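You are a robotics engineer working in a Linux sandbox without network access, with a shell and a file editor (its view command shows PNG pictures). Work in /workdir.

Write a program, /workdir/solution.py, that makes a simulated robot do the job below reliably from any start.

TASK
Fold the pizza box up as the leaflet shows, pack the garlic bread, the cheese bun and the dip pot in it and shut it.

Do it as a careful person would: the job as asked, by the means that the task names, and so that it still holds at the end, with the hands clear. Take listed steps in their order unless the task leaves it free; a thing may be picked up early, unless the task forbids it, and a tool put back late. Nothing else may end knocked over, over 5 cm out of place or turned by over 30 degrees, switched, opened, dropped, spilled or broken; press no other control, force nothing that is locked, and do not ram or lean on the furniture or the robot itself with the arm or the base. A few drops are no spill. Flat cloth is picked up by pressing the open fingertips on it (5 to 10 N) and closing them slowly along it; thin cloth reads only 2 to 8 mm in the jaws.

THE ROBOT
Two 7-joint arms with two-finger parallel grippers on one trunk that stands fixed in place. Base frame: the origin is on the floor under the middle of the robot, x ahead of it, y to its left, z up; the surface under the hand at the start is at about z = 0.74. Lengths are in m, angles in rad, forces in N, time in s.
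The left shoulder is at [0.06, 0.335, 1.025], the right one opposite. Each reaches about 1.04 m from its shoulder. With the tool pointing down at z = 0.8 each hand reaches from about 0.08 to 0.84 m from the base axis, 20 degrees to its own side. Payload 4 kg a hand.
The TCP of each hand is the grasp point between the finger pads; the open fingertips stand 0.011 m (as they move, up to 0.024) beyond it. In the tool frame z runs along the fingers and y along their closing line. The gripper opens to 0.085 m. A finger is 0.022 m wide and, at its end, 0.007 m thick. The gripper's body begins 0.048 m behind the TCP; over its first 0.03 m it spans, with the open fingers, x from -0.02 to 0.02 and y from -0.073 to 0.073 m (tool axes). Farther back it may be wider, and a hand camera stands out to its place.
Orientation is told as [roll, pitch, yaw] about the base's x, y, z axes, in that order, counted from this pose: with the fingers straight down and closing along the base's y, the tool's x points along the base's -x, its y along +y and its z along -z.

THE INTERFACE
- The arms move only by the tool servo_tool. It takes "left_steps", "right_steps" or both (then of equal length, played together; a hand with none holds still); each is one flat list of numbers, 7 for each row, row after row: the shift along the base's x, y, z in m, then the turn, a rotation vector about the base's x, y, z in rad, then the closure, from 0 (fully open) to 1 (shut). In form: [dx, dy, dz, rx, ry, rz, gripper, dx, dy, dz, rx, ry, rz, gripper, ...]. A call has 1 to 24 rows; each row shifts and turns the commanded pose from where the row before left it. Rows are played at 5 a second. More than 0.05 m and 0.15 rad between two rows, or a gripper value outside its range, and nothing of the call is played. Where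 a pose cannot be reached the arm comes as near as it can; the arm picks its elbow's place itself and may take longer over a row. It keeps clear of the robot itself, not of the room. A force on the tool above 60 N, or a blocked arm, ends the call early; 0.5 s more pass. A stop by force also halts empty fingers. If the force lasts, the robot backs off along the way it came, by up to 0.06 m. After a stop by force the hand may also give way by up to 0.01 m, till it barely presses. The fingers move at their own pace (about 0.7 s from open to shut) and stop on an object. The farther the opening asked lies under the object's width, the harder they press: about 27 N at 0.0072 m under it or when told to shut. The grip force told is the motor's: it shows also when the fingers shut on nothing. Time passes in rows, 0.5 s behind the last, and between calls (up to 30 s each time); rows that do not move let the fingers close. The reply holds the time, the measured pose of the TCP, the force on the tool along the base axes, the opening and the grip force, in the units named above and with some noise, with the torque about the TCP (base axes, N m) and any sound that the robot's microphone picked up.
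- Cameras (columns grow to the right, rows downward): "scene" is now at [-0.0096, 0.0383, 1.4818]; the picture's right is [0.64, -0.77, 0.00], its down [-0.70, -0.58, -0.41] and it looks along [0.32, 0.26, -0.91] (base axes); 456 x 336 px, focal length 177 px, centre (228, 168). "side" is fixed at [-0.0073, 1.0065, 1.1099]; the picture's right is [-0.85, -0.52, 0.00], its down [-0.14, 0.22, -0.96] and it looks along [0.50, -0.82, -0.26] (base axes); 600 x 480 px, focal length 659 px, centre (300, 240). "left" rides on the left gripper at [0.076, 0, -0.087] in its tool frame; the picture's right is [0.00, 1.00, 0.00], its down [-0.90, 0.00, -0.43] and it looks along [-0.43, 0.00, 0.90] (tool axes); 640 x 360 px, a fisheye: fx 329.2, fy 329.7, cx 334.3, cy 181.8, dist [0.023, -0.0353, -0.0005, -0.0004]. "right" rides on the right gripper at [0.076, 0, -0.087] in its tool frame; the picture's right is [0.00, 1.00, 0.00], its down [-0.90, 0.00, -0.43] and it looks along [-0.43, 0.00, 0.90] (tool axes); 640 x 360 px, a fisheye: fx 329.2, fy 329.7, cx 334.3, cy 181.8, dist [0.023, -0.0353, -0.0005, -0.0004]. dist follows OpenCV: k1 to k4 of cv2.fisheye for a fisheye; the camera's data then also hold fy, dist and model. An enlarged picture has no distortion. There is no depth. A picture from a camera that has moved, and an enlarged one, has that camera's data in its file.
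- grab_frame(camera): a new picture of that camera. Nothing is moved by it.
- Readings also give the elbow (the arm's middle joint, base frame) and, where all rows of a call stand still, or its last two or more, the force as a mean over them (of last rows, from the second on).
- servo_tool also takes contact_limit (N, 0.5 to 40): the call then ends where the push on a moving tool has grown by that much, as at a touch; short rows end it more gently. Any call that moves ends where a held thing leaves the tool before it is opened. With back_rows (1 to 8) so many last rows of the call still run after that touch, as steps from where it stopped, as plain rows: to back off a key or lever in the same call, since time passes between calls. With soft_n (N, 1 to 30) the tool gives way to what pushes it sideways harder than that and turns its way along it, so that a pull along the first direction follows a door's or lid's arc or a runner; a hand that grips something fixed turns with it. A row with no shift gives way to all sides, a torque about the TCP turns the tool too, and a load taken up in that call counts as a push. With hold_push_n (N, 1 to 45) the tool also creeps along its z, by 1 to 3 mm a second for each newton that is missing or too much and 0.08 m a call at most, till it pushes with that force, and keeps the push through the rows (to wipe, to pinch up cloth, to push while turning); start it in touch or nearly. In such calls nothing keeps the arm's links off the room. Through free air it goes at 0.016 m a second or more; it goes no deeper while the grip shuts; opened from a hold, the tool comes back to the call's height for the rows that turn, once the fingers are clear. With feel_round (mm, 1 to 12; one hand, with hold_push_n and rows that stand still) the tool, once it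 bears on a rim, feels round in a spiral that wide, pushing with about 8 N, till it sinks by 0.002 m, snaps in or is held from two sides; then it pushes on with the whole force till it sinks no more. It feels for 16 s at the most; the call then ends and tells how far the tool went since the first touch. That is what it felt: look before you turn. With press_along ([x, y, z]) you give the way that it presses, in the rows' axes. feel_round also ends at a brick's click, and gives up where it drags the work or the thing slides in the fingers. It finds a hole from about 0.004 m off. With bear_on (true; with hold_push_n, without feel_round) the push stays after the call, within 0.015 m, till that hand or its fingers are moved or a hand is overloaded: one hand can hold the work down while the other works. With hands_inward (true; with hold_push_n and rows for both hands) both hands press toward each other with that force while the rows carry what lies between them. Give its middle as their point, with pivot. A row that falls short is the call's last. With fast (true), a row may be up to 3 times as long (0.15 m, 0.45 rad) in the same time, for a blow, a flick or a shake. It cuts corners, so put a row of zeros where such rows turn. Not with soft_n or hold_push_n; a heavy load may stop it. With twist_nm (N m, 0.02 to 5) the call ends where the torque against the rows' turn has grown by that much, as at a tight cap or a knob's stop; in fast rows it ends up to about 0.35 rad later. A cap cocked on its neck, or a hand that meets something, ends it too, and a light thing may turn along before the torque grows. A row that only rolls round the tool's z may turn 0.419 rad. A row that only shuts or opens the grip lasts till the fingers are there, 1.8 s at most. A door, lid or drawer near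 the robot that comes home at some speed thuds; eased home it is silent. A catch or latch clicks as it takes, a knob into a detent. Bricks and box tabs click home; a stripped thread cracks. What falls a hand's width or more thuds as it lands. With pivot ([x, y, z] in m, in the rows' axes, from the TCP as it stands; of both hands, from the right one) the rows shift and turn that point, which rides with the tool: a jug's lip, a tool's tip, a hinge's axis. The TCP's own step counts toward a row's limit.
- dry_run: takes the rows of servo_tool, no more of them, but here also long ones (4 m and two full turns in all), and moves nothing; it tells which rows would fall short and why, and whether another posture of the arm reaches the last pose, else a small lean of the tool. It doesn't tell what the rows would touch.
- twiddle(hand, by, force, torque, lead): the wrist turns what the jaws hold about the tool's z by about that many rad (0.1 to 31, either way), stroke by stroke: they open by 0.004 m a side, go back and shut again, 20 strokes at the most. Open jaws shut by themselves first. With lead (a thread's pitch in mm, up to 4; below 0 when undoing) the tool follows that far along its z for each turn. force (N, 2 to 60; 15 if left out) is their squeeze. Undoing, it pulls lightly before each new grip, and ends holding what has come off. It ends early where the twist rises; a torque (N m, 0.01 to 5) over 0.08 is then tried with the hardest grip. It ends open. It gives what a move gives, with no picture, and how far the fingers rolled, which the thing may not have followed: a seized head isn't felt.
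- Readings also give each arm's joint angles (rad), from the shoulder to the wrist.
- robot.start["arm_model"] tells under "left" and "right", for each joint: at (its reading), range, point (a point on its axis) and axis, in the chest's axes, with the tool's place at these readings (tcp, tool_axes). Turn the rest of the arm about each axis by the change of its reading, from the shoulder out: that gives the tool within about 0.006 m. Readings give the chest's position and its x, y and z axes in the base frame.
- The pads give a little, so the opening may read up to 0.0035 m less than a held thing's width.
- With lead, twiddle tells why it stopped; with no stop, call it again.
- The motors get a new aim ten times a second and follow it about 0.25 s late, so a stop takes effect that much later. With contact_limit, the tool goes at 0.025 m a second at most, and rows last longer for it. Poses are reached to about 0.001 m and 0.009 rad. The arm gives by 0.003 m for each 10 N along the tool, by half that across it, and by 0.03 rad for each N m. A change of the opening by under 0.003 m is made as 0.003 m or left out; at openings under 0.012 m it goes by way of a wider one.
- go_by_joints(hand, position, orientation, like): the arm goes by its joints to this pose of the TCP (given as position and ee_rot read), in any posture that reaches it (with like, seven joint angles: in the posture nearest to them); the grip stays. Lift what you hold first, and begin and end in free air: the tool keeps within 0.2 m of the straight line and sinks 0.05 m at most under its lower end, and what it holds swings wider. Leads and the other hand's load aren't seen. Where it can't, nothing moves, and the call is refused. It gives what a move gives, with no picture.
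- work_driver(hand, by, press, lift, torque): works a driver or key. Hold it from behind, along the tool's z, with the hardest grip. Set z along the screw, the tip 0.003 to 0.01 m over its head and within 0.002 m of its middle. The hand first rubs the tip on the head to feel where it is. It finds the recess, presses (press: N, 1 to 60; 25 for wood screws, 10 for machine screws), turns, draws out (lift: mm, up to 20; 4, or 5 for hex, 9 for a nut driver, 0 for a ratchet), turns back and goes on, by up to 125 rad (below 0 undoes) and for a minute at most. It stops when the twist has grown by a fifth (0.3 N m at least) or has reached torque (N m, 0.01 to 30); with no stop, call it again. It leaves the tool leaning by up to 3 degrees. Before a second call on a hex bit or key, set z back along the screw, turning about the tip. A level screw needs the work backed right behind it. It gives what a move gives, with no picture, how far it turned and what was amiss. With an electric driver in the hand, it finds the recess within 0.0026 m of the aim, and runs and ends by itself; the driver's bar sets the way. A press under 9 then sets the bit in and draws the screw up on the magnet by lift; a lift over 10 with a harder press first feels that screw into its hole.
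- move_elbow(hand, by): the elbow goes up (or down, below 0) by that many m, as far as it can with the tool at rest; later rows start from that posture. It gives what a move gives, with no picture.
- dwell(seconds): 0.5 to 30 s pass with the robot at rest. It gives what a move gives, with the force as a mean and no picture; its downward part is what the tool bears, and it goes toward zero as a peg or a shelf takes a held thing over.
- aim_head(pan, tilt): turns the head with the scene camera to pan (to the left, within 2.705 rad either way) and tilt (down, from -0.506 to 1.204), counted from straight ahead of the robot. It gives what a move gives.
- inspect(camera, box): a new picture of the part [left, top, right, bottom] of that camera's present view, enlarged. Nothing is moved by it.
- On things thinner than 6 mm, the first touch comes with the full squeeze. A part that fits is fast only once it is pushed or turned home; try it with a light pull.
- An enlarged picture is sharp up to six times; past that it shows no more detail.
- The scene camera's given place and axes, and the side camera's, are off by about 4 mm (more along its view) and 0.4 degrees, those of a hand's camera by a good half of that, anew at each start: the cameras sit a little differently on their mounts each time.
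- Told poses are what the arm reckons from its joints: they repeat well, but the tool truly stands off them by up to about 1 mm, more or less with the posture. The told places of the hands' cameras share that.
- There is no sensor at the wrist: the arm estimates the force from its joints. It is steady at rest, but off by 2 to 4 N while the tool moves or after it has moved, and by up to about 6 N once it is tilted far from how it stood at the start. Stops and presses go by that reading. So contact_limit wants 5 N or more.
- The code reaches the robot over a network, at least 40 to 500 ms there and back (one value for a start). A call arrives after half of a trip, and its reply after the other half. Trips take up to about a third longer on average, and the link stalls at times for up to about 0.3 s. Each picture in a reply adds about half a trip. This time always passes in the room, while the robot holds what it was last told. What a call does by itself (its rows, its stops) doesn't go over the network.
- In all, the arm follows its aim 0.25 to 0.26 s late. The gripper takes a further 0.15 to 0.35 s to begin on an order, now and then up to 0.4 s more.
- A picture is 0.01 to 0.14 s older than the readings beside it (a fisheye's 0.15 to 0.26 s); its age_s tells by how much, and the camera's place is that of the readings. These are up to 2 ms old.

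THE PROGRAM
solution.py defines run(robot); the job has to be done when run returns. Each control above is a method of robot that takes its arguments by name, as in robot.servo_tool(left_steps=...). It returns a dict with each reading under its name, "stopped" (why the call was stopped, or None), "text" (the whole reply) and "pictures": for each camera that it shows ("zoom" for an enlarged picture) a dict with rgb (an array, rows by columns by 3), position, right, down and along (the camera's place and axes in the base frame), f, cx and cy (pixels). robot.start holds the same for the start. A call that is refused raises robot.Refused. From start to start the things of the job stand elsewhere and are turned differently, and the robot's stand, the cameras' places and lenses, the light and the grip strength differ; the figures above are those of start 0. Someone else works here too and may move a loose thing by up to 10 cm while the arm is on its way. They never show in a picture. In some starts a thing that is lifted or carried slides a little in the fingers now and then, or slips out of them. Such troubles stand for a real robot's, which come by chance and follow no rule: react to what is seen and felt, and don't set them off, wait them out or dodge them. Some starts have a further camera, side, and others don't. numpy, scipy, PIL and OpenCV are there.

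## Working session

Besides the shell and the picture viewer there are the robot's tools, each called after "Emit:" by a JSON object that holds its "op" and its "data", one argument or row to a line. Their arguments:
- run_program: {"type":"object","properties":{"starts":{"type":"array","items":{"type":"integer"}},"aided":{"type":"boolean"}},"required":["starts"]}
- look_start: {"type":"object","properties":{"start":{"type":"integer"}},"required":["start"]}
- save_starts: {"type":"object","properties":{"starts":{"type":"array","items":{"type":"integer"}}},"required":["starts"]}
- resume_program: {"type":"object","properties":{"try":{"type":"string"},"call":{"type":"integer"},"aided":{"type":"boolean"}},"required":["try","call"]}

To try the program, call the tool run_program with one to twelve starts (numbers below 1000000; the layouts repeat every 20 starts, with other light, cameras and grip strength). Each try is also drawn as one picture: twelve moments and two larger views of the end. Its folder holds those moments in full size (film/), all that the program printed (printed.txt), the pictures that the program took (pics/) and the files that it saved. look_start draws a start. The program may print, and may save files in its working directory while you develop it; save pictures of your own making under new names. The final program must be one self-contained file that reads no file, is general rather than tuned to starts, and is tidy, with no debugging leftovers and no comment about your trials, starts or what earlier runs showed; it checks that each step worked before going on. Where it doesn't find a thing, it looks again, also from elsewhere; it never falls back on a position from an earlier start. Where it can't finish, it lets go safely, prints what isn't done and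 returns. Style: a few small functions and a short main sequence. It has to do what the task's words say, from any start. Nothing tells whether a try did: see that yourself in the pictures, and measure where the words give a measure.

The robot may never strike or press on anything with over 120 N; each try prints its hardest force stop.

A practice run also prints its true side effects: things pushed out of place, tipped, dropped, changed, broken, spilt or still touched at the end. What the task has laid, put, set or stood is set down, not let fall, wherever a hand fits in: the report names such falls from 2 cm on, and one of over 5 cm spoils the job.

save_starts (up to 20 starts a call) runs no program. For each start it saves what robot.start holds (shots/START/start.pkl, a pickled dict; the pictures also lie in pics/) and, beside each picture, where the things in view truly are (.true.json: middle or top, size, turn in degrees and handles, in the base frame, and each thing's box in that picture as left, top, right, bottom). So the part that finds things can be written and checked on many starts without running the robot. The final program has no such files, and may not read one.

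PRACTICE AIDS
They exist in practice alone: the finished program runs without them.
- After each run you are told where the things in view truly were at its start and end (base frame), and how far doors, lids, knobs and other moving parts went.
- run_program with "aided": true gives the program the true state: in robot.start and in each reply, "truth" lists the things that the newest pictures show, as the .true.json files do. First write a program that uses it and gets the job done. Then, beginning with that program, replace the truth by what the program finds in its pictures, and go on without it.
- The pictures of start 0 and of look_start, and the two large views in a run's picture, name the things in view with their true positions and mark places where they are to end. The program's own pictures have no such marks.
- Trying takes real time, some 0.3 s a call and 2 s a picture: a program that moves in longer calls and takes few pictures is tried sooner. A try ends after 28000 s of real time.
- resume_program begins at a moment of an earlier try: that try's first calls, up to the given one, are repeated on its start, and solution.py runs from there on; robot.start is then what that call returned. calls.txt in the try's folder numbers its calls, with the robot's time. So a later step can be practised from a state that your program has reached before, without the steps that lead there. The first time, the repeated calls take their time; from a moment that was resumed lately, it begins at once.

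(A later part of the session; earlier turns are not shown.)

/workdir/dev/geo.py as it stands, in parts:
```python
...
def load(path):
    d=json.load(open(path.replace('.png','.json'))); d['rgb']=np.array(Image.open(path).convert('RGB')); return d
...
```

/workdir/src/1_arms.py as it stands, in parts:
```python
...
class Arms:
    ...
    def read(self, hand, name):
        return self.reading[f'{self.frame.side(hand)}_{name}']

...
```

```bash
cd /workdir && cat src/4_food.py src/5_main.py src/6_run.py; cat dev/mk.sh dev/final.sh dev/wrap1.py
```

```text
# ---------------------------------------------------------------- the food

def obstacles(arms, name, foods, walls):
    """x, y, radius and top of all that stands in the way of this food, in the box's frame."""
    others = [(*arms.frame.from_base([*point, 0])[:2], 28, 28)
              for other in foods if other != name for point in footprint(other, *foods[other])]
    rim = [(x, y, 10, 52) for x, y in product(range(-80, 81, 20), repeat=2) if 80 in (abs(x), abs(y))]
    return np.array(others + rim * walls)


def hover(arms, hand, name, food, around):
    """The open hand just over a food: across the bread, else turned so that its fingers have most room."""
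    place, inward = arms.frame.from_base([*food[0], 0])[:2], np.sign(INWARD[hand])
    opening = FOODS[name].width + 22

    def room(yaw):
        fingers = place + np.outer((-1, 1), unit(yaw + 90)) * (opening / 2 + 5)
        return min(28, (np.linalg.norm(fingers[:, None] - around[:, :2], axis=2) - around[:, 2]).min())

    if name == 'bread':
        along = unit(food[1]) @ arms.frame.axes[:2, :2]
        yaw = wrap(np.degrees(np.arctan2(along[1], along[0])) - 70 * inward, 180) + 70 * inward
    else:
        yaw = max(inward * np.arange(0, 180, 30), key=room)
    near = np.linalg.norm(place - around[:, :2], axis=1) < 85
    return at(*place, max(45, around[near, 3].max(initial=0) + 8), yaw, opening=opening)


def reach_for(arms, eyes, hand, name, foods, around):
    """Brings the hand over a food till its own camera agrees, since the food may be moved meanwhile."""
    for _ in range(6):
        over, now = hover(arms, hand, name, foods[name], around), arms.pose(hand)
        if not arms.reaches(hand, foods[name][0], -18):
            break
        arms.move({hand: [above(now, 90), above(over, 90), over]}, rest=1)
        seen = eyes.food_under(hand, name)
        if not seen:
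            break
        foods[name], aimed = seen, over
        over = hover(arms, hand, name, seen, around)
        if np.linalg.norm((over - aimed)[:2]) < 15 and (name != 'bread' or abs(over[3] - aimed[3]) < 15):
            return over
    raise Mishap(f'the {name} is not where it was')


def pick(arms, eyes, hand, name, foods, around):
    """Takes a food with the lightest grip that lifts it, closing in one go, and tells the grip's pose."""
    food = FOODS[name]
    for opening in food.grip - np.arange(4):
        over = reach_for(arms, eyes, hand, name, foods, around)
        down = np.r_[over[:2], food.grip_height, over[3:]]
        grip = np.r_[down[:6], opening]
        arms.move({hand: over})
        arms.move({hand: down}, step=10, rest=2)
        arms.move({hand: grip}, rest=3)
        arms.settle(hand)
        before = eyes.food_held(hand, name)
        arms.move({hand: [grip + at(0, 0, z, 0) for z in (14, 6, 14)]}, step=8, rest=3)
        if (before ^ eyes.food_held(hand, name)).sum() < 0.1 * before.sum():
            return grip
        arms.move({hand: [grip, down, down, down, over]}, step=8)
    raise Mishap(f'no hold on the {name}')


def carry(arms, hand, name, path, around):
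    """Carries a food low over the table, higher only past what is `around`, and sets it down."""
    way = np.vstack([np.linspace(a, b, 2 + int(np.linalg.norm((b - a)[:2]) / 16))[1:] for a, b in zip(path, path[1:])])
    shoulder = arms.frame.from_base([*arms.shoulder(hand), 0])[:2]
    for pose in way:
        pose[:2] = shoulder + (pose[:2] - shoulder) * max(1, 270 / np.linalg.norm(pose[:2] - shoulder))
        near = cdist(footprint(name, pose[:2], pose[3]), around[:, :2]).min(0) < around[:, 2] + 52
        pose[2] = path[0][2] + around[near, 3].max(initial=4) + 10
    arms.move({hand: [*way, path[-1] + at(0, 0, 8, 0)]}, step=20, carrying=True)
    arms.move({hand: path[-1]}, step=3)


def move_food(arms, eyes, hand, name, foods, spot, into_box=False):
    """Tries once to set a food down at `spot` of the box's frame."""
    around = obstacles(arms, name, foods, into_box)
    try:
        grip = pick(arms, eyes, hand, name, foods, around)
        goal = at(*spot, grip[2] + 3 * into_box + 0.5, 0, opening=grip[6])
        gate = [np.r_[goal[0], -165, goal[2:]]] if into_box and grip[1] < -165 else []
        carry(arms, hand, name, [grip, *gate, goal], around)
    except Mishap as mishap:
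        print(f'{mishap}; looking again')
    arms.let_go([hand])


def gap_to(frame, places):
    """How far places lie from the flat blank."""
    x, y = ((places - frame.origin[:2]) @ frame.axes[:2, :2]).T
    return np.hypot(np.maximum(abs(x) - 130, 0), np.maximum(abs(y - 73) - 264, 0))


def gap_to_work(eyes, places):
    """How far a food at these places is clear of the blank's way to the bench, and beyond its front end there."""
    sweep = [gap_to(frame, places) - 45 for frame in slide_path(eyes.true_frame(), eyes.bench)]
    return np.min(sweep + [-275 - (places - eyes.bench.origin[:2]) @ eyes.bench.axes[:2, 1]], 0)


def free_spot(arms, eyes, hand, name, foods):
    """A spot that the front hand reaches: for that hand one clear of the work, for the lid hand the nearest."""
    spots = eyes.table[arms.reaches(hand, eyes.table, 20) & arms.reaches('front', eyes.table, 20)]
    others = np.vstack([footprint(other, *foods[other]) for other in foods if other != name])
    for shift in footprint(name, 0, 0):
        ends = spots + shift
        clear = gap_to_work(eyes, ends) > 25 if hand == 'front' else gap_to(eyes.true_frame(), ends) > 50
        spots = spots[clear & (cdist(ends, others).min(1) > 76) & (ends[:, 0] >= eyes.table[:, 0].min())]
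        if not len(spots):
            raise Trouble(f'no room to set the {name} aside')
    cost = spots[:, 0] + 2 * gap_to(eyes.bench, spots) if hand == 'front' else np.linalg.norm(spots - arms.shoulder('front'), axis=1) / 2 + np.linalg.norm(spots - foods[name][0], axis=1)
    return arms.frame.from_base([*spots[cost.argmin()], 0])[:2]


def clear_bench(arms, eyes):
    """Sets aside the foods that are in the way; the lid hand passes on what the front hand cannot reach."""
    for moves in range(12):
        foods = eyes.find_foods()
        todo = [name for name, food in foods.items()
                if gap_to_work(eyes, footprint(name, *food)).min() < 0 or not arms.reaches('front', food[0])]
        if not todo:
            return moves > 0
        arms.frame = eyes.bench
        name = min(todo, key=lambda name: arms.frame.from_base([*foods[name][0], 0])[1])
        hand = 'front' if arms.reaches('front', foods[name][0]) else 'lid'
        arms.stand_back([OTHER[hand]])
        move_food(arms, eyes, hand, name, foods, free_spot(arms, eyes, hand, name, foods))
    raise Trouble('cannot clear the food out of the way')


def pack(arms, eyes, name):
    """Puts a food in the box till it is seen there: the bread along one end, the others in the other half."""
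    for _ in range(6):
        foods = eyes.find_foods()
        lie = {other: (footprint(other, *food) - arms.frame.origin[:2]) @ arms.frame.axes[:2, :2] for other, food in foods.items()}
        x, y = FOODS[name].packed
        if name != 'bread' and lie['bread'][1, 1] < 0:
            y = 8 - y
        inside = abs(lie[name]).max() < 64
        if inside and (abs(lie[name][:, 1]).min() > 34 if name == 'bread' else all(abs(lie[name][0] - (x, 1.4 * y)) < (16, 28))):
            return
        move_food(arms, eyes, 'front', name, foods, (x, y), into_box=True)
        eyes.locate()
    raise Trouble(f'the {name} is not in the box')


# ---------------------------------------------------------------- the job

SIDES = [Flap(f'{name} side', 'front', (s * 81.4, 0), (s, 0), 48, -90, (-s * 44, 0), -35) for name, s in (('near', -1), ('far', 1))]
WINGS = [Flap(f'{name} wing', 'lid', (s * 77, 230), (s, 0), 39, 90, (-s * 44, 230), 20) for name, s in (('near', -1), ('far', 1))]
LID_FLAP = Flap('flap', 'lid', (0, 297.8), (0, 1), 39, 0, (0, 170))


def make_room(arms, eyes, within=30):
    """Sees that no food is in the way and that the box lies on the bench, where both hands reach all of it."""
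    if clear_bench(arms, eyes):
        arms.retire()
        eyes.locate()
    for _ in range(5):
        off = arms.frame.place - eyes.bench.place
        if np.hypot(*off[:2]) < within and abs(wrap(off[2])) < within / 3:
            return
        slide_box(arms, eyes.bench)
        eyes.box.update(zip(PLACE, eyes.bench.place + eyes.bias))
        eyes.locate()
    raise Trouble('cannot slide the box into reach')


def attempt(arms, motion, *details):
    try:
        motion(arms, *details)
    except Mishap as mishap:
        print(f'{mishap}; looking again')
        arms.let_go()


def bend(arms, eyes, crease, least, motion, *details, to=None):
    """Repeats a motion till the crease stays bent by `least` degrees; one that bends it `to` an angle goes further each time."""
    ears = [name for name, panel in PANELS.items() if panel[0] == crease and 'ear' in name]
    for more in (0, 3, 6, 8):
        make_room(arms, eyes)
        attempt(arms, motion, *details, *([to + more] if to else []))
        if eyes.locate(crease, *ears)[crease] >= least:
            return
    raise Trouble(f'the {crease} stays at {eyes.box[crease]:.0f} degrees')


def lay_out(arms, eyes):
    arms.stand_back()
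    eyes.survey()
    arms.frame = eyes.bench
    arms.retire(['front'])
    eyes.locate()
    make_room(arms, eyes, 12)
    eyes.calibrate()


def raise_sides(arms, eyes):
    for side in SIDES:
        bend(arms, eyes, side.name, 45, lift_flap, side)
        bend(arms, eyes, side.name, 81, overbend, side, 45, 15, to=153)


def turn_in_front_ears(arms, eyes):
    for name, side in (('far', 1), ('near', -1)):
        bend(arms, eyes, f'{name} front ear', 80, swing_ear, 'front', side, to=155)
    for side in SIDES:
        bend(arms, eyes, side.name, 81, overbend, side, 60, 6, to=94)


def raise_front_wall(arms, eyes):
    bend(arms, eyes, 'front', 38, raise_front)


def lock_front_wall(arms, eyes):
    clicks = arms.clicks
    eyes.box.update(front=90, top=90, inner=90)
    bend(arms, eyes, 'front', 80, roll_front)
    for x in (0, -45, 45):
        attempt(arms, press_front, x)
        eyes.locate()
        if arms.clicks >= clicks + 2:
            return
    if arms.clicks == clicks:
        raise Trouble('the tabs do not click into their slots')


def turn_in_back_ears(arms, eyes):
    for name, side in (('far', 1), ('near', -1)):
        bend(arms, eyes, f'{name} back ear', 80, swing_ear, 'lid', side, to=155)


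def raise_wings_and_flap(arms, eyes):
    for wing in WINGS:
        bend(arms, eyes, wing.name, 42, lift_flap, wing)
        bend(arms, eyes, wing.name, 91, overbend, wing, 45, 6, to=164)
    bend(arms, eyes, 'flap', 45, lift_flap, LID_FLAP)


def raise_back_wall(arms, eyes):
    bend(arms, eyes, 'back', 25, raise_back, eyes.box['flap'])


def pack_food(arms, eyes):
    for name in FOODS:
        pack(arms, eyes, name)


def shut_box(arms, eyes):
    for _ in range(3):
        attempt(arms, shut_lid)
        arms.wait(5)
        eyes.box.update(back=90, lid=90, flap=90)
        box = eyes.locate('lid', 'back')
        if box['back'] + box['lid'] > 170:
            return
    raise Trouble('the lid does not stay shut')


STEPS = [lay_out, raise_sides, turn_in_front_ears, raise_front_wall, lock_front_wall,
         turn_in_back_ears, raise_wings_and_flap, raise_back_wall, pack_food, shut_box]


def run(robot):
    arms = Arms(robot)
    eyes = Eyes(arms)
    for done, step in enumerate(STEPS):
        try:
            step(arms, eyes)
        except (Trouble, robot.Refused) as trouble:
            print(f'Stopped: {trouble}. Not done:', ', '.join(left.__name__.replace('_', ' ') for left in STEPS[done:]))
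            with suppress(Trouble, robot.Refused):
                arms.let_go()
            return
    print('The box is folded, packed and shut.')
#!/bin/bash
# [EXP=file] mk.sh WRAP [LAST] [TRY CALL]
cd /workdir; (cat src/[1-5]_*.py dev/$1 ${EXP:+dev/$EXP}; echo "LAST=${2:-99}"; if [ -n "$3" ]; then echo "RESUME=('$3',$4)"; else echo "RESUME=()"; fi) > solution.py; python3 -m py_compile solution.py
#!/bin/bash
cd /workdir; cat src/[1-6]_*.py > solution.py; python3 -m py_compile solution.py; wc -l solution.py


# ================= dev: truth-driven eyes that save pictures
import pickle, glob, json, traceback
np.set_printoptions(precision=1, suppress=True, linewidth=200)
class Spy:
    def __init__(s, robot): s._r = robot; s.start = robot.start; s.Refused = robot.Refused; s.n = 0; s.quiet = False; s.trace = None; s.every = 1; s.T = {}; s.seen = set(); s.note(robot.start)
    def note(s, r):
        s.seen_before = s.seen; s.T.update({t['name'].replace('pizza box ', ''): t for t in r.get('truth', [])}); s.seen = {t['name'].replace('pizza box ', '') for t in r.get('truth', [])}
        return r
    def __getattr__(s, name):
        def call(**kw):
            if name == 'servo_tool' and s.trace and len(list(kw.values())[0]) > 7*s.every:
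                for i in range(0, len(list(kw.values())[0]), 7*s.every):
                    r = call(**{k: v[i:i+7*s.every] for k, v in kw.items()})
                    if r['stopped']: r['text'] = re.sub(r'in row (\d+)', lambda m: f'in row {int(m[1])+i//7}', r['text']); break
                return r
            s.n += 1; r = s.note(getattr(s._r, name)(**kw))
            if name == 'servo_tool' and s.trace: s.trace(r)
            if 'left_position' in r and 'left_joint angles' in r:
                with open('log.txt', 'a') as f: print(s.n, name[:5], f"{r['clock']:.1f}", *[f"| {1000*np.array(r[h+'_position'])} F{np.array(r[h+'_contact_force'])} w{1000*r[h+'_opening']:.1f}/{85*(1-kw[h+'_steps'][-1]) if h+'_steps' in kw else -1:.1f} g{r[h+'_grasp_force']} q{np.array(r[h+'_joint angles'])}" for h in ('left', 'right')], r['stopped'] or '', file=f)
            if name == 'servo_tool':
                odd = [l for l in r['text'].split('\n') if not l.startswith(('clock', 'left_', 'right_', 'chest', 'head pan', 'left joints allow', 'right joints allow', 'stops so far'))]
                if odd and not s.quiet: print(f'!{s.n}', ' | '.join(odd)[:150].replace('; the commanded pose is now the measured one', '').replace('the held thing left the tool', 'HTL'), end='; ')
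            return r
        return call
    def frame(s):
        T = s.T
        L = {'left side': (-81.4, 0), 'right side': (81.4, 0), 'front wall': (0, -86.6), 'back wall': (0, 86.6)}
        if all(abs(T.get(n, {'now': 0})['now']) < 1 for n in ('back wall', 'lid')): L.update({'lid': (0, 134.6), 'lid flap': (0, 297.8), 'left lid wing': (-77, 216.5), 'right lid wing': (77, 216.5)})
        L = {n: v for n, v in L.items() if n in s.seen and T[n]['pivot'][2] < 0.7445}
        if len(L) < 2:
            b = T['pizza box']; return Frame(b['centre'][0]*1000, b['centre'][1]*1000, b['yaw'])
        a = np.array([complex(*v) for v in L.values()]); b = np.array([complex(*T[n]['pivot'][:2]) for n in L])*1000
        q = np.sum((b-b.mean())*np.conj(a-a.mean())); q /= abs(q); c = b.mean()-q*a.mean()
        return Frame(c.real, c.imag, np.degrees(np.angle(q)))
    def angles(s, m):
        out = {}
        for n, t in s.T.items():
            if 'now' in t:
                k = n.replace('left', 'near' if m > 0 else 'far').replace('right', 'far' if m > 0 else 'near')
                out[''.join(w[0] for w in k.split())] = t['now']
        return out
NAMES = {'bread': 'garlic bread', 'bun': 'cheese bun', 'dip': 'dip pot'}
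def short(k): return ''.join(w[0] for w in k.split()) if ' ' in k else k
def true_angles(T, m):
    out = {}
    for n, t in T.items():
        if 'now' in t:
            k = n.replace('left', 'near' if m > 0 else 'far').replace('right', 'far' if m > 0 else 'near').replace('lid wing', 'wing')
            out[{'front wall': 'front', 'wall top': 'top', 'inner wall': 'inner', 'back wall': 'back', 'lid flap': 'flap'}.get(k, k)] = t['now']
    return out
class LogEyes(Eyes):
    def keep(s, tag, pics, **more):
        r = s.robot; pickle.dump(dict(tag=tag, pics=[p.data for p in pics], T=dict(r.T), place=r.frame().place if r.T else None, box=dict(s.box), bias=s.bias, **more), open(f'look_{r.n:03d}_{tag}.pkl', 'wb'))
    def take(s, camera):
        p = super().take(camera)
        if camera != 'scene' or s.robot.n < 120: s.keep(camera, [p])
        return p
    def close_up(s, *a):
        p = super().close_up(*a); s.tiles = getattr(s, 'tiles', [])[-1:]+[p]; return p
    def head_fit(s):
        s.fit = super().head_fit(); s.looks = getattr(s, 'looks', 0)+1; return s.fit
    def survey(s): super().survey(); print('bench', s.bench.place, end='; ')
    def calibrate(s): super().calibrate(); print('bias', s.bias, 'depth', s.box['depth'], s.err(), end='')
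    def err(s):
        if not s.robot.T: return ''
        s.robot.seen = set(s.robot.T) if 0 else s.seen2; f = s.robot.frame(); s.e = np.r_[f.from_base(s.arms.frame.origin)[:2], wrap(s.arms.frame.place[2]-f.place[2])]; return f'err{s.e}'
    @property
    def seen2(s): return s.robot.seen | s.robot.seen_before
    def food_under(s, hand, name):
        f = super().food_under(hand, name); t = s.robot.T.get(NAMES[name])
        if not f or t and np.linalg.norm(f[0]-1000*np.array(t['centre'][:2])) > 4.5: print('  under', name, f and f[0]-1000*np.array(t['centre'][:2]))
        return f
    def food_held(s, hand, name):
        m = super().food_held(hand, name); b = getattr(s, 'before', None); s.before = m if b is None else None
        if b is not None: print(f'#{s.robot.n} {hand[0]} {name} {(b ^ m).sum()/max(1, b.sum()):.2f} g{s.arms.read(hand, "grasp_force")}', end='; ')
        return m
    def locate(s, *moved):
        old, was = s.arms.frame, dict(s.box); s.looks = 0
        try: return super().locate(*moved)
        finally:
            r = s.robot; f = s.true_frame(); A = true_angles(r.T, f.mirror); s.keep('locate', s.tiles, was=was, moved=moved); mis = s.fit.misfit(s.box)
            show = [k for k in PANELS if k in moved[:1] or abs(s.box[k]-was[k]) > 9 or (k in A and abs(A[k]-s.box[k]) > 9)]
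            d = np.r_[old.from_base(f.origin)[:2], wrap(f.place[2]-old.place[2])].round().astype(int); e = s.err(); e = e if e and np.abs(s.e).max() > 1.4 else ''
            out = [f'd{d}']*bool(np.abs(d).max() > 3)+[e]*bool(e)+[f'mis{mis}']*bool(mis > 300)+[f'looks{s.looks}']*(s.looks > 1)
            out += [f'{short(k)}={s.box[k]:.0f}'+(f'/{A[k]:.0f}' if k in A and abs(A[k]-s.box[k]) > 3 else '') for k in show if k in moved[:1] or 'front ear' not in k or not s.box['inner']]
            if out: print(f'#{r.n}', *out, end='; ')
def run(robot):
    r = Spy(robot); arms = Arms(r); eyes = LogEyes(arms); first = 0
    if RESUME:
        first, r.n, r.T, A, E = pickle.load(open(glob.glob(f'/workdir/runs/{RESUME[0]}*/state_{RESUME[1]}.pkl')[0], 'rb'))
        arms.__dict__.update(A); eyes.__dict__.update(E); arms.frame = Frame(*A['frame']); eyes.bench = Frame(*E['bench']); eyes.overview = Picture(E['overview'])
    try:
        if 'experiment' in globals(): return experiment(arms, eyes)
        for i in range(first, min(LAST, len(STEPS))):
            pickle.dump((i, r.n, r.T, {k: v.place if k == 'frame' else v for k, v in arms.__dict__.items() if k != 'robot'}, dict(table=eyes.table, box=eyes.box, bias=eyes.bias, bench=eyes.bench.place, overview=eyes.overview.data) if i else {}), open(f'state_{r.n}.pkl', 'wb'))
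            print(f'\n== {STEPS[i].__name__} {r.n}', end=': '); STEPS[i](arms, eyes)
    except Trouble as e: print('TROUBLE', r.n, e, {h: arms.pose(h) for h in OTHER}, [f'{f.name}:{f.lineno}' for f in traceback.extract_tb(e.__traceback__)])

def tracer(arms, hands, keys):
    def show(r):
        f = arms.frame; out = []
        for h in hands:
            sd = f.side(h); ax = Rotation.from_euler('xyz', r[sd+'_ee_rot']).as_matrix() @ TOOL_DOWN; w = 1000*r[sd+'_opening']
            tip = f.from_base(1000*np.array(r[sd+'_position'])+ax[:, 2]*finger_reach(w))
            out.append(f"{h[0]} {tip} l{np.degrees(-(f.axes.T@ax[:,2])[:2])} F{f.axes.T@r[sd+'_contact_force']} w{w:.1f}")
        A = arms.robot.angles(f.mirror); print('  t', arms.robot.n, *out, *[f'{k}={A.get(k,0):.1f}' for k in keys], f.from_base(arms.robot.frame().origin)[:2])
    arms.robot.trace = show
def snap(arms, name, camera='scene', P=None, half=90):
    from PIL import Image
    r = arms.robot; pic = r.grab_frame(camera=camera)['pictures'][camera]
    if P is not None:
        P = arms.frame.to_base(P)/1000-pic['position']; z = P @ pic['along']; u = pic['f']*(P @ pic['right'])/z+pic['cx']; v = pic['f']*(P @ pic['down'])/z+pic['cy']
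        a = pic['f']*half/1000/z; b = a*0.75
        pic = r.inspect(camera=camera, box=[int(round(k)) for k in (u-a, v-b, u+a, v+b)])['pictures']['zoom']
    Image.fromarray(pic['rgb']).save(name+'.png')
```

```bash
cd /workdir && ls runs | tail -20 && python3 - <<'E'
import glob,re,numpy as np
np.set_printoptions(precision=1,suppress=True,linewidth=200)
for d in sorted(glob.glob('runs/0[67]*'))[-18:]:
    try: L=open(d+'/log.txt').read().split('\n')
    except Exception as e: continue
    Q=[[ [float(x) for x in q.split()] for q in re.findall(r'q\[([^\]]*)\]',l)] for l in L if l]
    Q=np.array(Q)
    print(d[5:],len(Q),'L q1',Q[:,0,0].min(),Q[:,0,0].max(),'q2',Q[:,0,1].min(),'q3',Q[:,0,2].min(),Q[:,0,2].max(),'| R q1',Q[:,1,0].min(),Q[:,1,0].max(),'q2',Q[:,1,1].min(),'q3',Q[:,1,2].min(),Q[:,1,2].max())
E
python3 - <<'E'
import pickle
s=pickle.load(open('/workdir/shots/0/start.pkl','rb'))
for side in ('left','right'):
    m=s['arm_model'][side]
    print(side, m if not isinstance(m,dict) else {k:(v if k!='joints' else [j['range'] for j in v]) for k,v in m.items()})
E
```

```text
066_start13
066_start3
067_start13
067_start3
068_start13
068_start3
069_start5
069_start8
070_start5
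070_start8
071_start0
071_start13
071_start16
071_start5
072_start23
072_start24
072_start29
072_start30
072_start38
072_start39
067_start13 332 L q1 -0.4 0.4 q2 0.3 q3 -0.7 -0.1 | R q1 -0.6 -0.6 q2 0.3 q3 -0.4 -0.4
067_start3 340 L q1 -0.3 0.9 q2 0.3 q3 -0.4 -0.1 | R q1 -0.6 -0.6 q2 0.3 q3 -0.5 -0.5
068_start13 469 L q1 -0.4 0.7 q2 0.3 q3 -0.7 -0.1 | R q1 -0.6 -0.6 q2 0.3 q3 -0.4 -0.4
068_start3 468 L q1 -0.3 0.9 q2 0.3 q3 -0.4 -0.1 | R q1 -0.6 -0.6 q2 0.3 q3 -0.5 -0.5
069_start5 435 L q1 -0.6 0.6 q2 0.3 q3 -0.7 -0.2 | R q1 -0.5 -0.1 q2 0.3 q3 -0.7 0.2
069_start8 313 L q1 -1.2 0.8 q2 0.3 q3 -1.8 -0.2 | R q1 -0.9 0.9 q2 0.4 q3 -0.9 -0.7
070_start5 51 L q1 -0.7 0.6 q2 0.3 q3 -0.7 -0.2 | R q1 -0.5 0.1 q2 0.3 q3 -0.6 0.2
070_start8 329 L q1 -1.0 0.8 q2 0.3 q3 -1.4 0.1 | R q1 -0.8 0.6 q2 0.4 q3 -1.2 -0.3
071_start0 361 L q1 -0.8 0.8 q2 0.3 q3 -1.2 0.1 | R q1 -1.3 1.0 q2 0.2 q3 -1.6 0.4
071_start13 330 L q1 -1.1 0.6 q2 0.3 q3 -1.3 0.2 | R q1 -0.7 0.7 q2 0.3 q3 -1.2 -0.0
071_start16 191 L q1 -1.3 0.9 q2 0.3 q3 -1.5 0.2 | R q1 -0.7 0.8 q2 0.2 q3 -0.4 0.5
071_start5 352 L q1 -0.8 0.8 q2 0.3 q3 -1.2 0.4 | R q1 -0.7 0.7 q2 0.3 q3 -1.2 0.4
072_start23 334 L q1 -1.3 0.8 q2 0.3 q3 -1.5 0.1 | R q1 -0.9 0.6 q2 0.4 q3 -1.2 -0.2
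072_start24 75 L q1 -0.7 -0.2 q2 0.3 q3 -0.5 -0.2 | R q1 -0.8 0.8 q2 0.3 q3 -0.9 -0.4
072_start29 355 L q1 -0.9 0.8 q2 0.3 q3 -1.2 0.3 | R q1 -0.9 0.5 q2 0.4 q3 -1.2 -0.2
072_start30 97 L q1 -0.2 0.6 q2 0.3 q3 -0.2 0.6 | R q1 1.9 3.1 q2 -1.4 q3 1.4 2.2
072_start38 345 L q1 -0.9 0.9 q2 0.3 q3 -1.3 0.5 | R q1 -0.8 0.9 q2 0.3 q3 -1.2 0.6
072_start39 329 L q1 -1.4 0.7 q2 0.3 q3 -1.4 0.1 | R q1 -0.8 0.7 q2 0.3 q3 -1.2 -0.0
left {'at': [0.02234, 0.60825, 0.74473, 1.3727, -0.41312, 1.31633, -2.40803], 'range': [[-3.05433, 3.05433], [-2.19911, 2.19911], [-3.05433, 3.05433], [0.03491, 2.53073], [-3.05433, 3.05433], [-2.04204, 2.04204], [-3.05433, 3.05433]], 'point': [[0.06, 0.33, -0.1284], [0.0601, 0.3354, 0.0], [0.1805, 0.3391, 0.1726], [0.3041, 0.3316, 0.3428], [0.4573, 0.462, 0.2882], [0.5336, 0.5306, 0.2616], [0.534, 0.5304, 0.0942]], 'axis': [[0.0, 0.0, -1.0], [0.0223, 0.9998, 0.0], [0.5713, -0.0128, 0.8206], [-0.5396, 0.7475, 0.3873], [0.7187, 0.6486, -0.2505], [-0.6703, 0.7421, -0.0015], [0.0019, -0.0003, -1.0]], 'slides': [False, False, False, False, False, False, False], 'tcp': [0.5343, 0.5304, -0.0479], 'tool_axes': [[-1.0, -0.001, -0.0019], [-0.001, 1.0, -0.0003], [0.0019, -0.0003, -1.0]]}
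right {'at': [0.67684, 0.31084, -0.10542, 1.49697, 0.03281, 1.3357, 2.35689], 'range': [[-3.05433, 3.05433], [-2.19911, 2.19911], [-3.05433, 3.05433], [0.03491, 2.53073], [-3.05433, 3.05433], [-2.04204, 2.04204], [-3.05433, 3.05433]], 'point': [[0.06, -0.33, -0.1284], [0.0634, -0.3342, 0.0], [0.1175, -0.2989, 0.2003], [0.1632, -0.254, 0.4008], [0.3021, -0.1062, 0.3524], [0.3749, -0.0333, 0.3278], [0.3747, -0.0331, 0.1603]], 'axis': [[0.0, 0.0, 1.0], [-0.6264, 0.7795, 0.0], [-0.2384, -0.1916, -0.9521], [-0.701, 0.7125, 0.0322], [-0.6879, -0.6873, 0.2331], [-0.7068, 0.7074, 0.0002], [0.0003, -0.0001, 1.0]], 'slides': [False, False, False, False, False, False, False], 'tcp': [0.3747, -0.0331, 0.0182], 'tool_axes': [[-1.0, -0.0001, 0.0003], [-0.0001, 1.0, 0.0001], [-0.0003, 0.0001, -1.0]]}
```

```bash
cd /workdir && cat dev/vlib.py && cat dev/ed.py && ls runs/072_start30 runs/07*_start29 | head -120
```

```text
import pickle,glob,json,sys,time
exec(open('/workdir/src/1_arms.py').read()+open('/workdir/src/2_eyes.py').read())
from PIL import Image
np.set_printoptions(precision=1,suppress=True,linewidth=200)
NAMES = {'bread': 'garlic bread', 'bun': 'cheese bun', 'dip': 'dip pot'}
def truth(s):
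    t={}
    for f in glob.glob(f'/workdir/shots/{s}/pics/*.true.json'):
        for x in json.load(open(f))['things']: t[x['name']]=x
    return t
def true_angles(T,m):
    out={}
    for n,t in T.items():
        if 'now' in t:
            k=n.replace('left','near' if m>0 else 'far').replace('right','far' if m>0 else 'near').replace('lid wing','wing')
            out[{'front wall':'front','wall top':'top','inner wall':'inner','back wall':'back','lid flap':'flap'}.get(k,k)]=t['now']
    return out
def sub(path, *pairs):
    s = open(path).read()
    for a, b in zip(pairs[::2], pairs[1::2]):
        assert s.count(a) == 1, (path, s.count(a), a[:60])
        s = s.replace(a, b)
    open(path, 'w').write(s)
runs/072_start29:
calls.txt
film
film.png
log.txt
look_003_scene.pkl
look_007_locate.pkl
look_008_scene.pkl
look_011_left.pkl
look_018_left.pkl
look_020_left.pkl
look_026_scene.pkl
look_029_left.pkl
look_036_left.pkl
look_038_left.pkl
look_045_scene.pkl
look_048_right.pkl
look_055_right.pkl
look_057_right.pkl
look_063_scene.pkl
look_067_left.pkl
look_074_left.pkl
look_076_left.pkl
look_083_scene.pkl
look_087_locate.pkl
look_095_locate.pkl
look_102_locate.pkl
look_104_left.pkl
look_105_right.pkl
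look_108_left.pkl
look_109_right.pkl
look_114_scene.pkl
look_128_locate.pkl
look_140_locate.pkl
look_155_locate.pkl
look_167_locate.pkl
look_179_locate.pkl
look_191_locate.pkl
look_203_locate.pkl
look_215_locate.pkl
look_235_locate.pkl
look_263_locate.pkl
look_270_locate.pkl
look_282_locate.pkl
look_294_locate.pkl
look_306_locate.pkl
look_321_locate.pkl
look_333_locate.pkl
look_348_locate.pkl
look_360_locate.pkl
look_375_locate.pkl
look_392_locate.pkl
look_395_left.pkl
look_402_left.pkl
look_404_left.pkl
look_412_locate.pkl
look_416_left.pkl
look_423_left.pkl
look_425_left.pkl
look_433_locate.pkl
look_437_left.pkl
look_444_left.pkl
look_446_left.pkl
look_453_locate.pkl
look_472_locate.pkl
pics
printed.txt
solution.py
state_0.pkl
state_113.pkl
state_167.pkl
state_215.pkl
state_235.pkl
state_270.pkl
state_306.pkl
state_375.pkl
state_392.pkl
state_454.pkl

runs/072_start30:
calls.txt
film
film.png
log.txt
look_003_scene.pkl
look_007_locate.pkl
look_008_scene.pkl
look_011_right.pkl
look_018_right.pkl
look_020_right.pkl
look_026_scene.pkl
look_029_right.pkl
look_036_right.pkl
look_038_right.pkl
look_044_scene.pkl
look_047_right.pkl
look_054_right.pkl
look_057_right.pkl
look_064_scene.pkl
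look_068_locate.pkl
look_075_locate.pkl
look_077_right.pkl
look_078_left.pkl
look_081_right.pkl
look_082_left.pkl
look_087_scene.pkl
look_101_locate.pkl
look_102_scene.pkl
look_113_locate.pkl
look_114_scene.pkl
look_120_locate.pkl
look_127_locate.pkl
look_134_locate.pkl
look_141_locate.pkl
pics
printed.txt
solution.py
state_0.pkl
state_86.pkl
```

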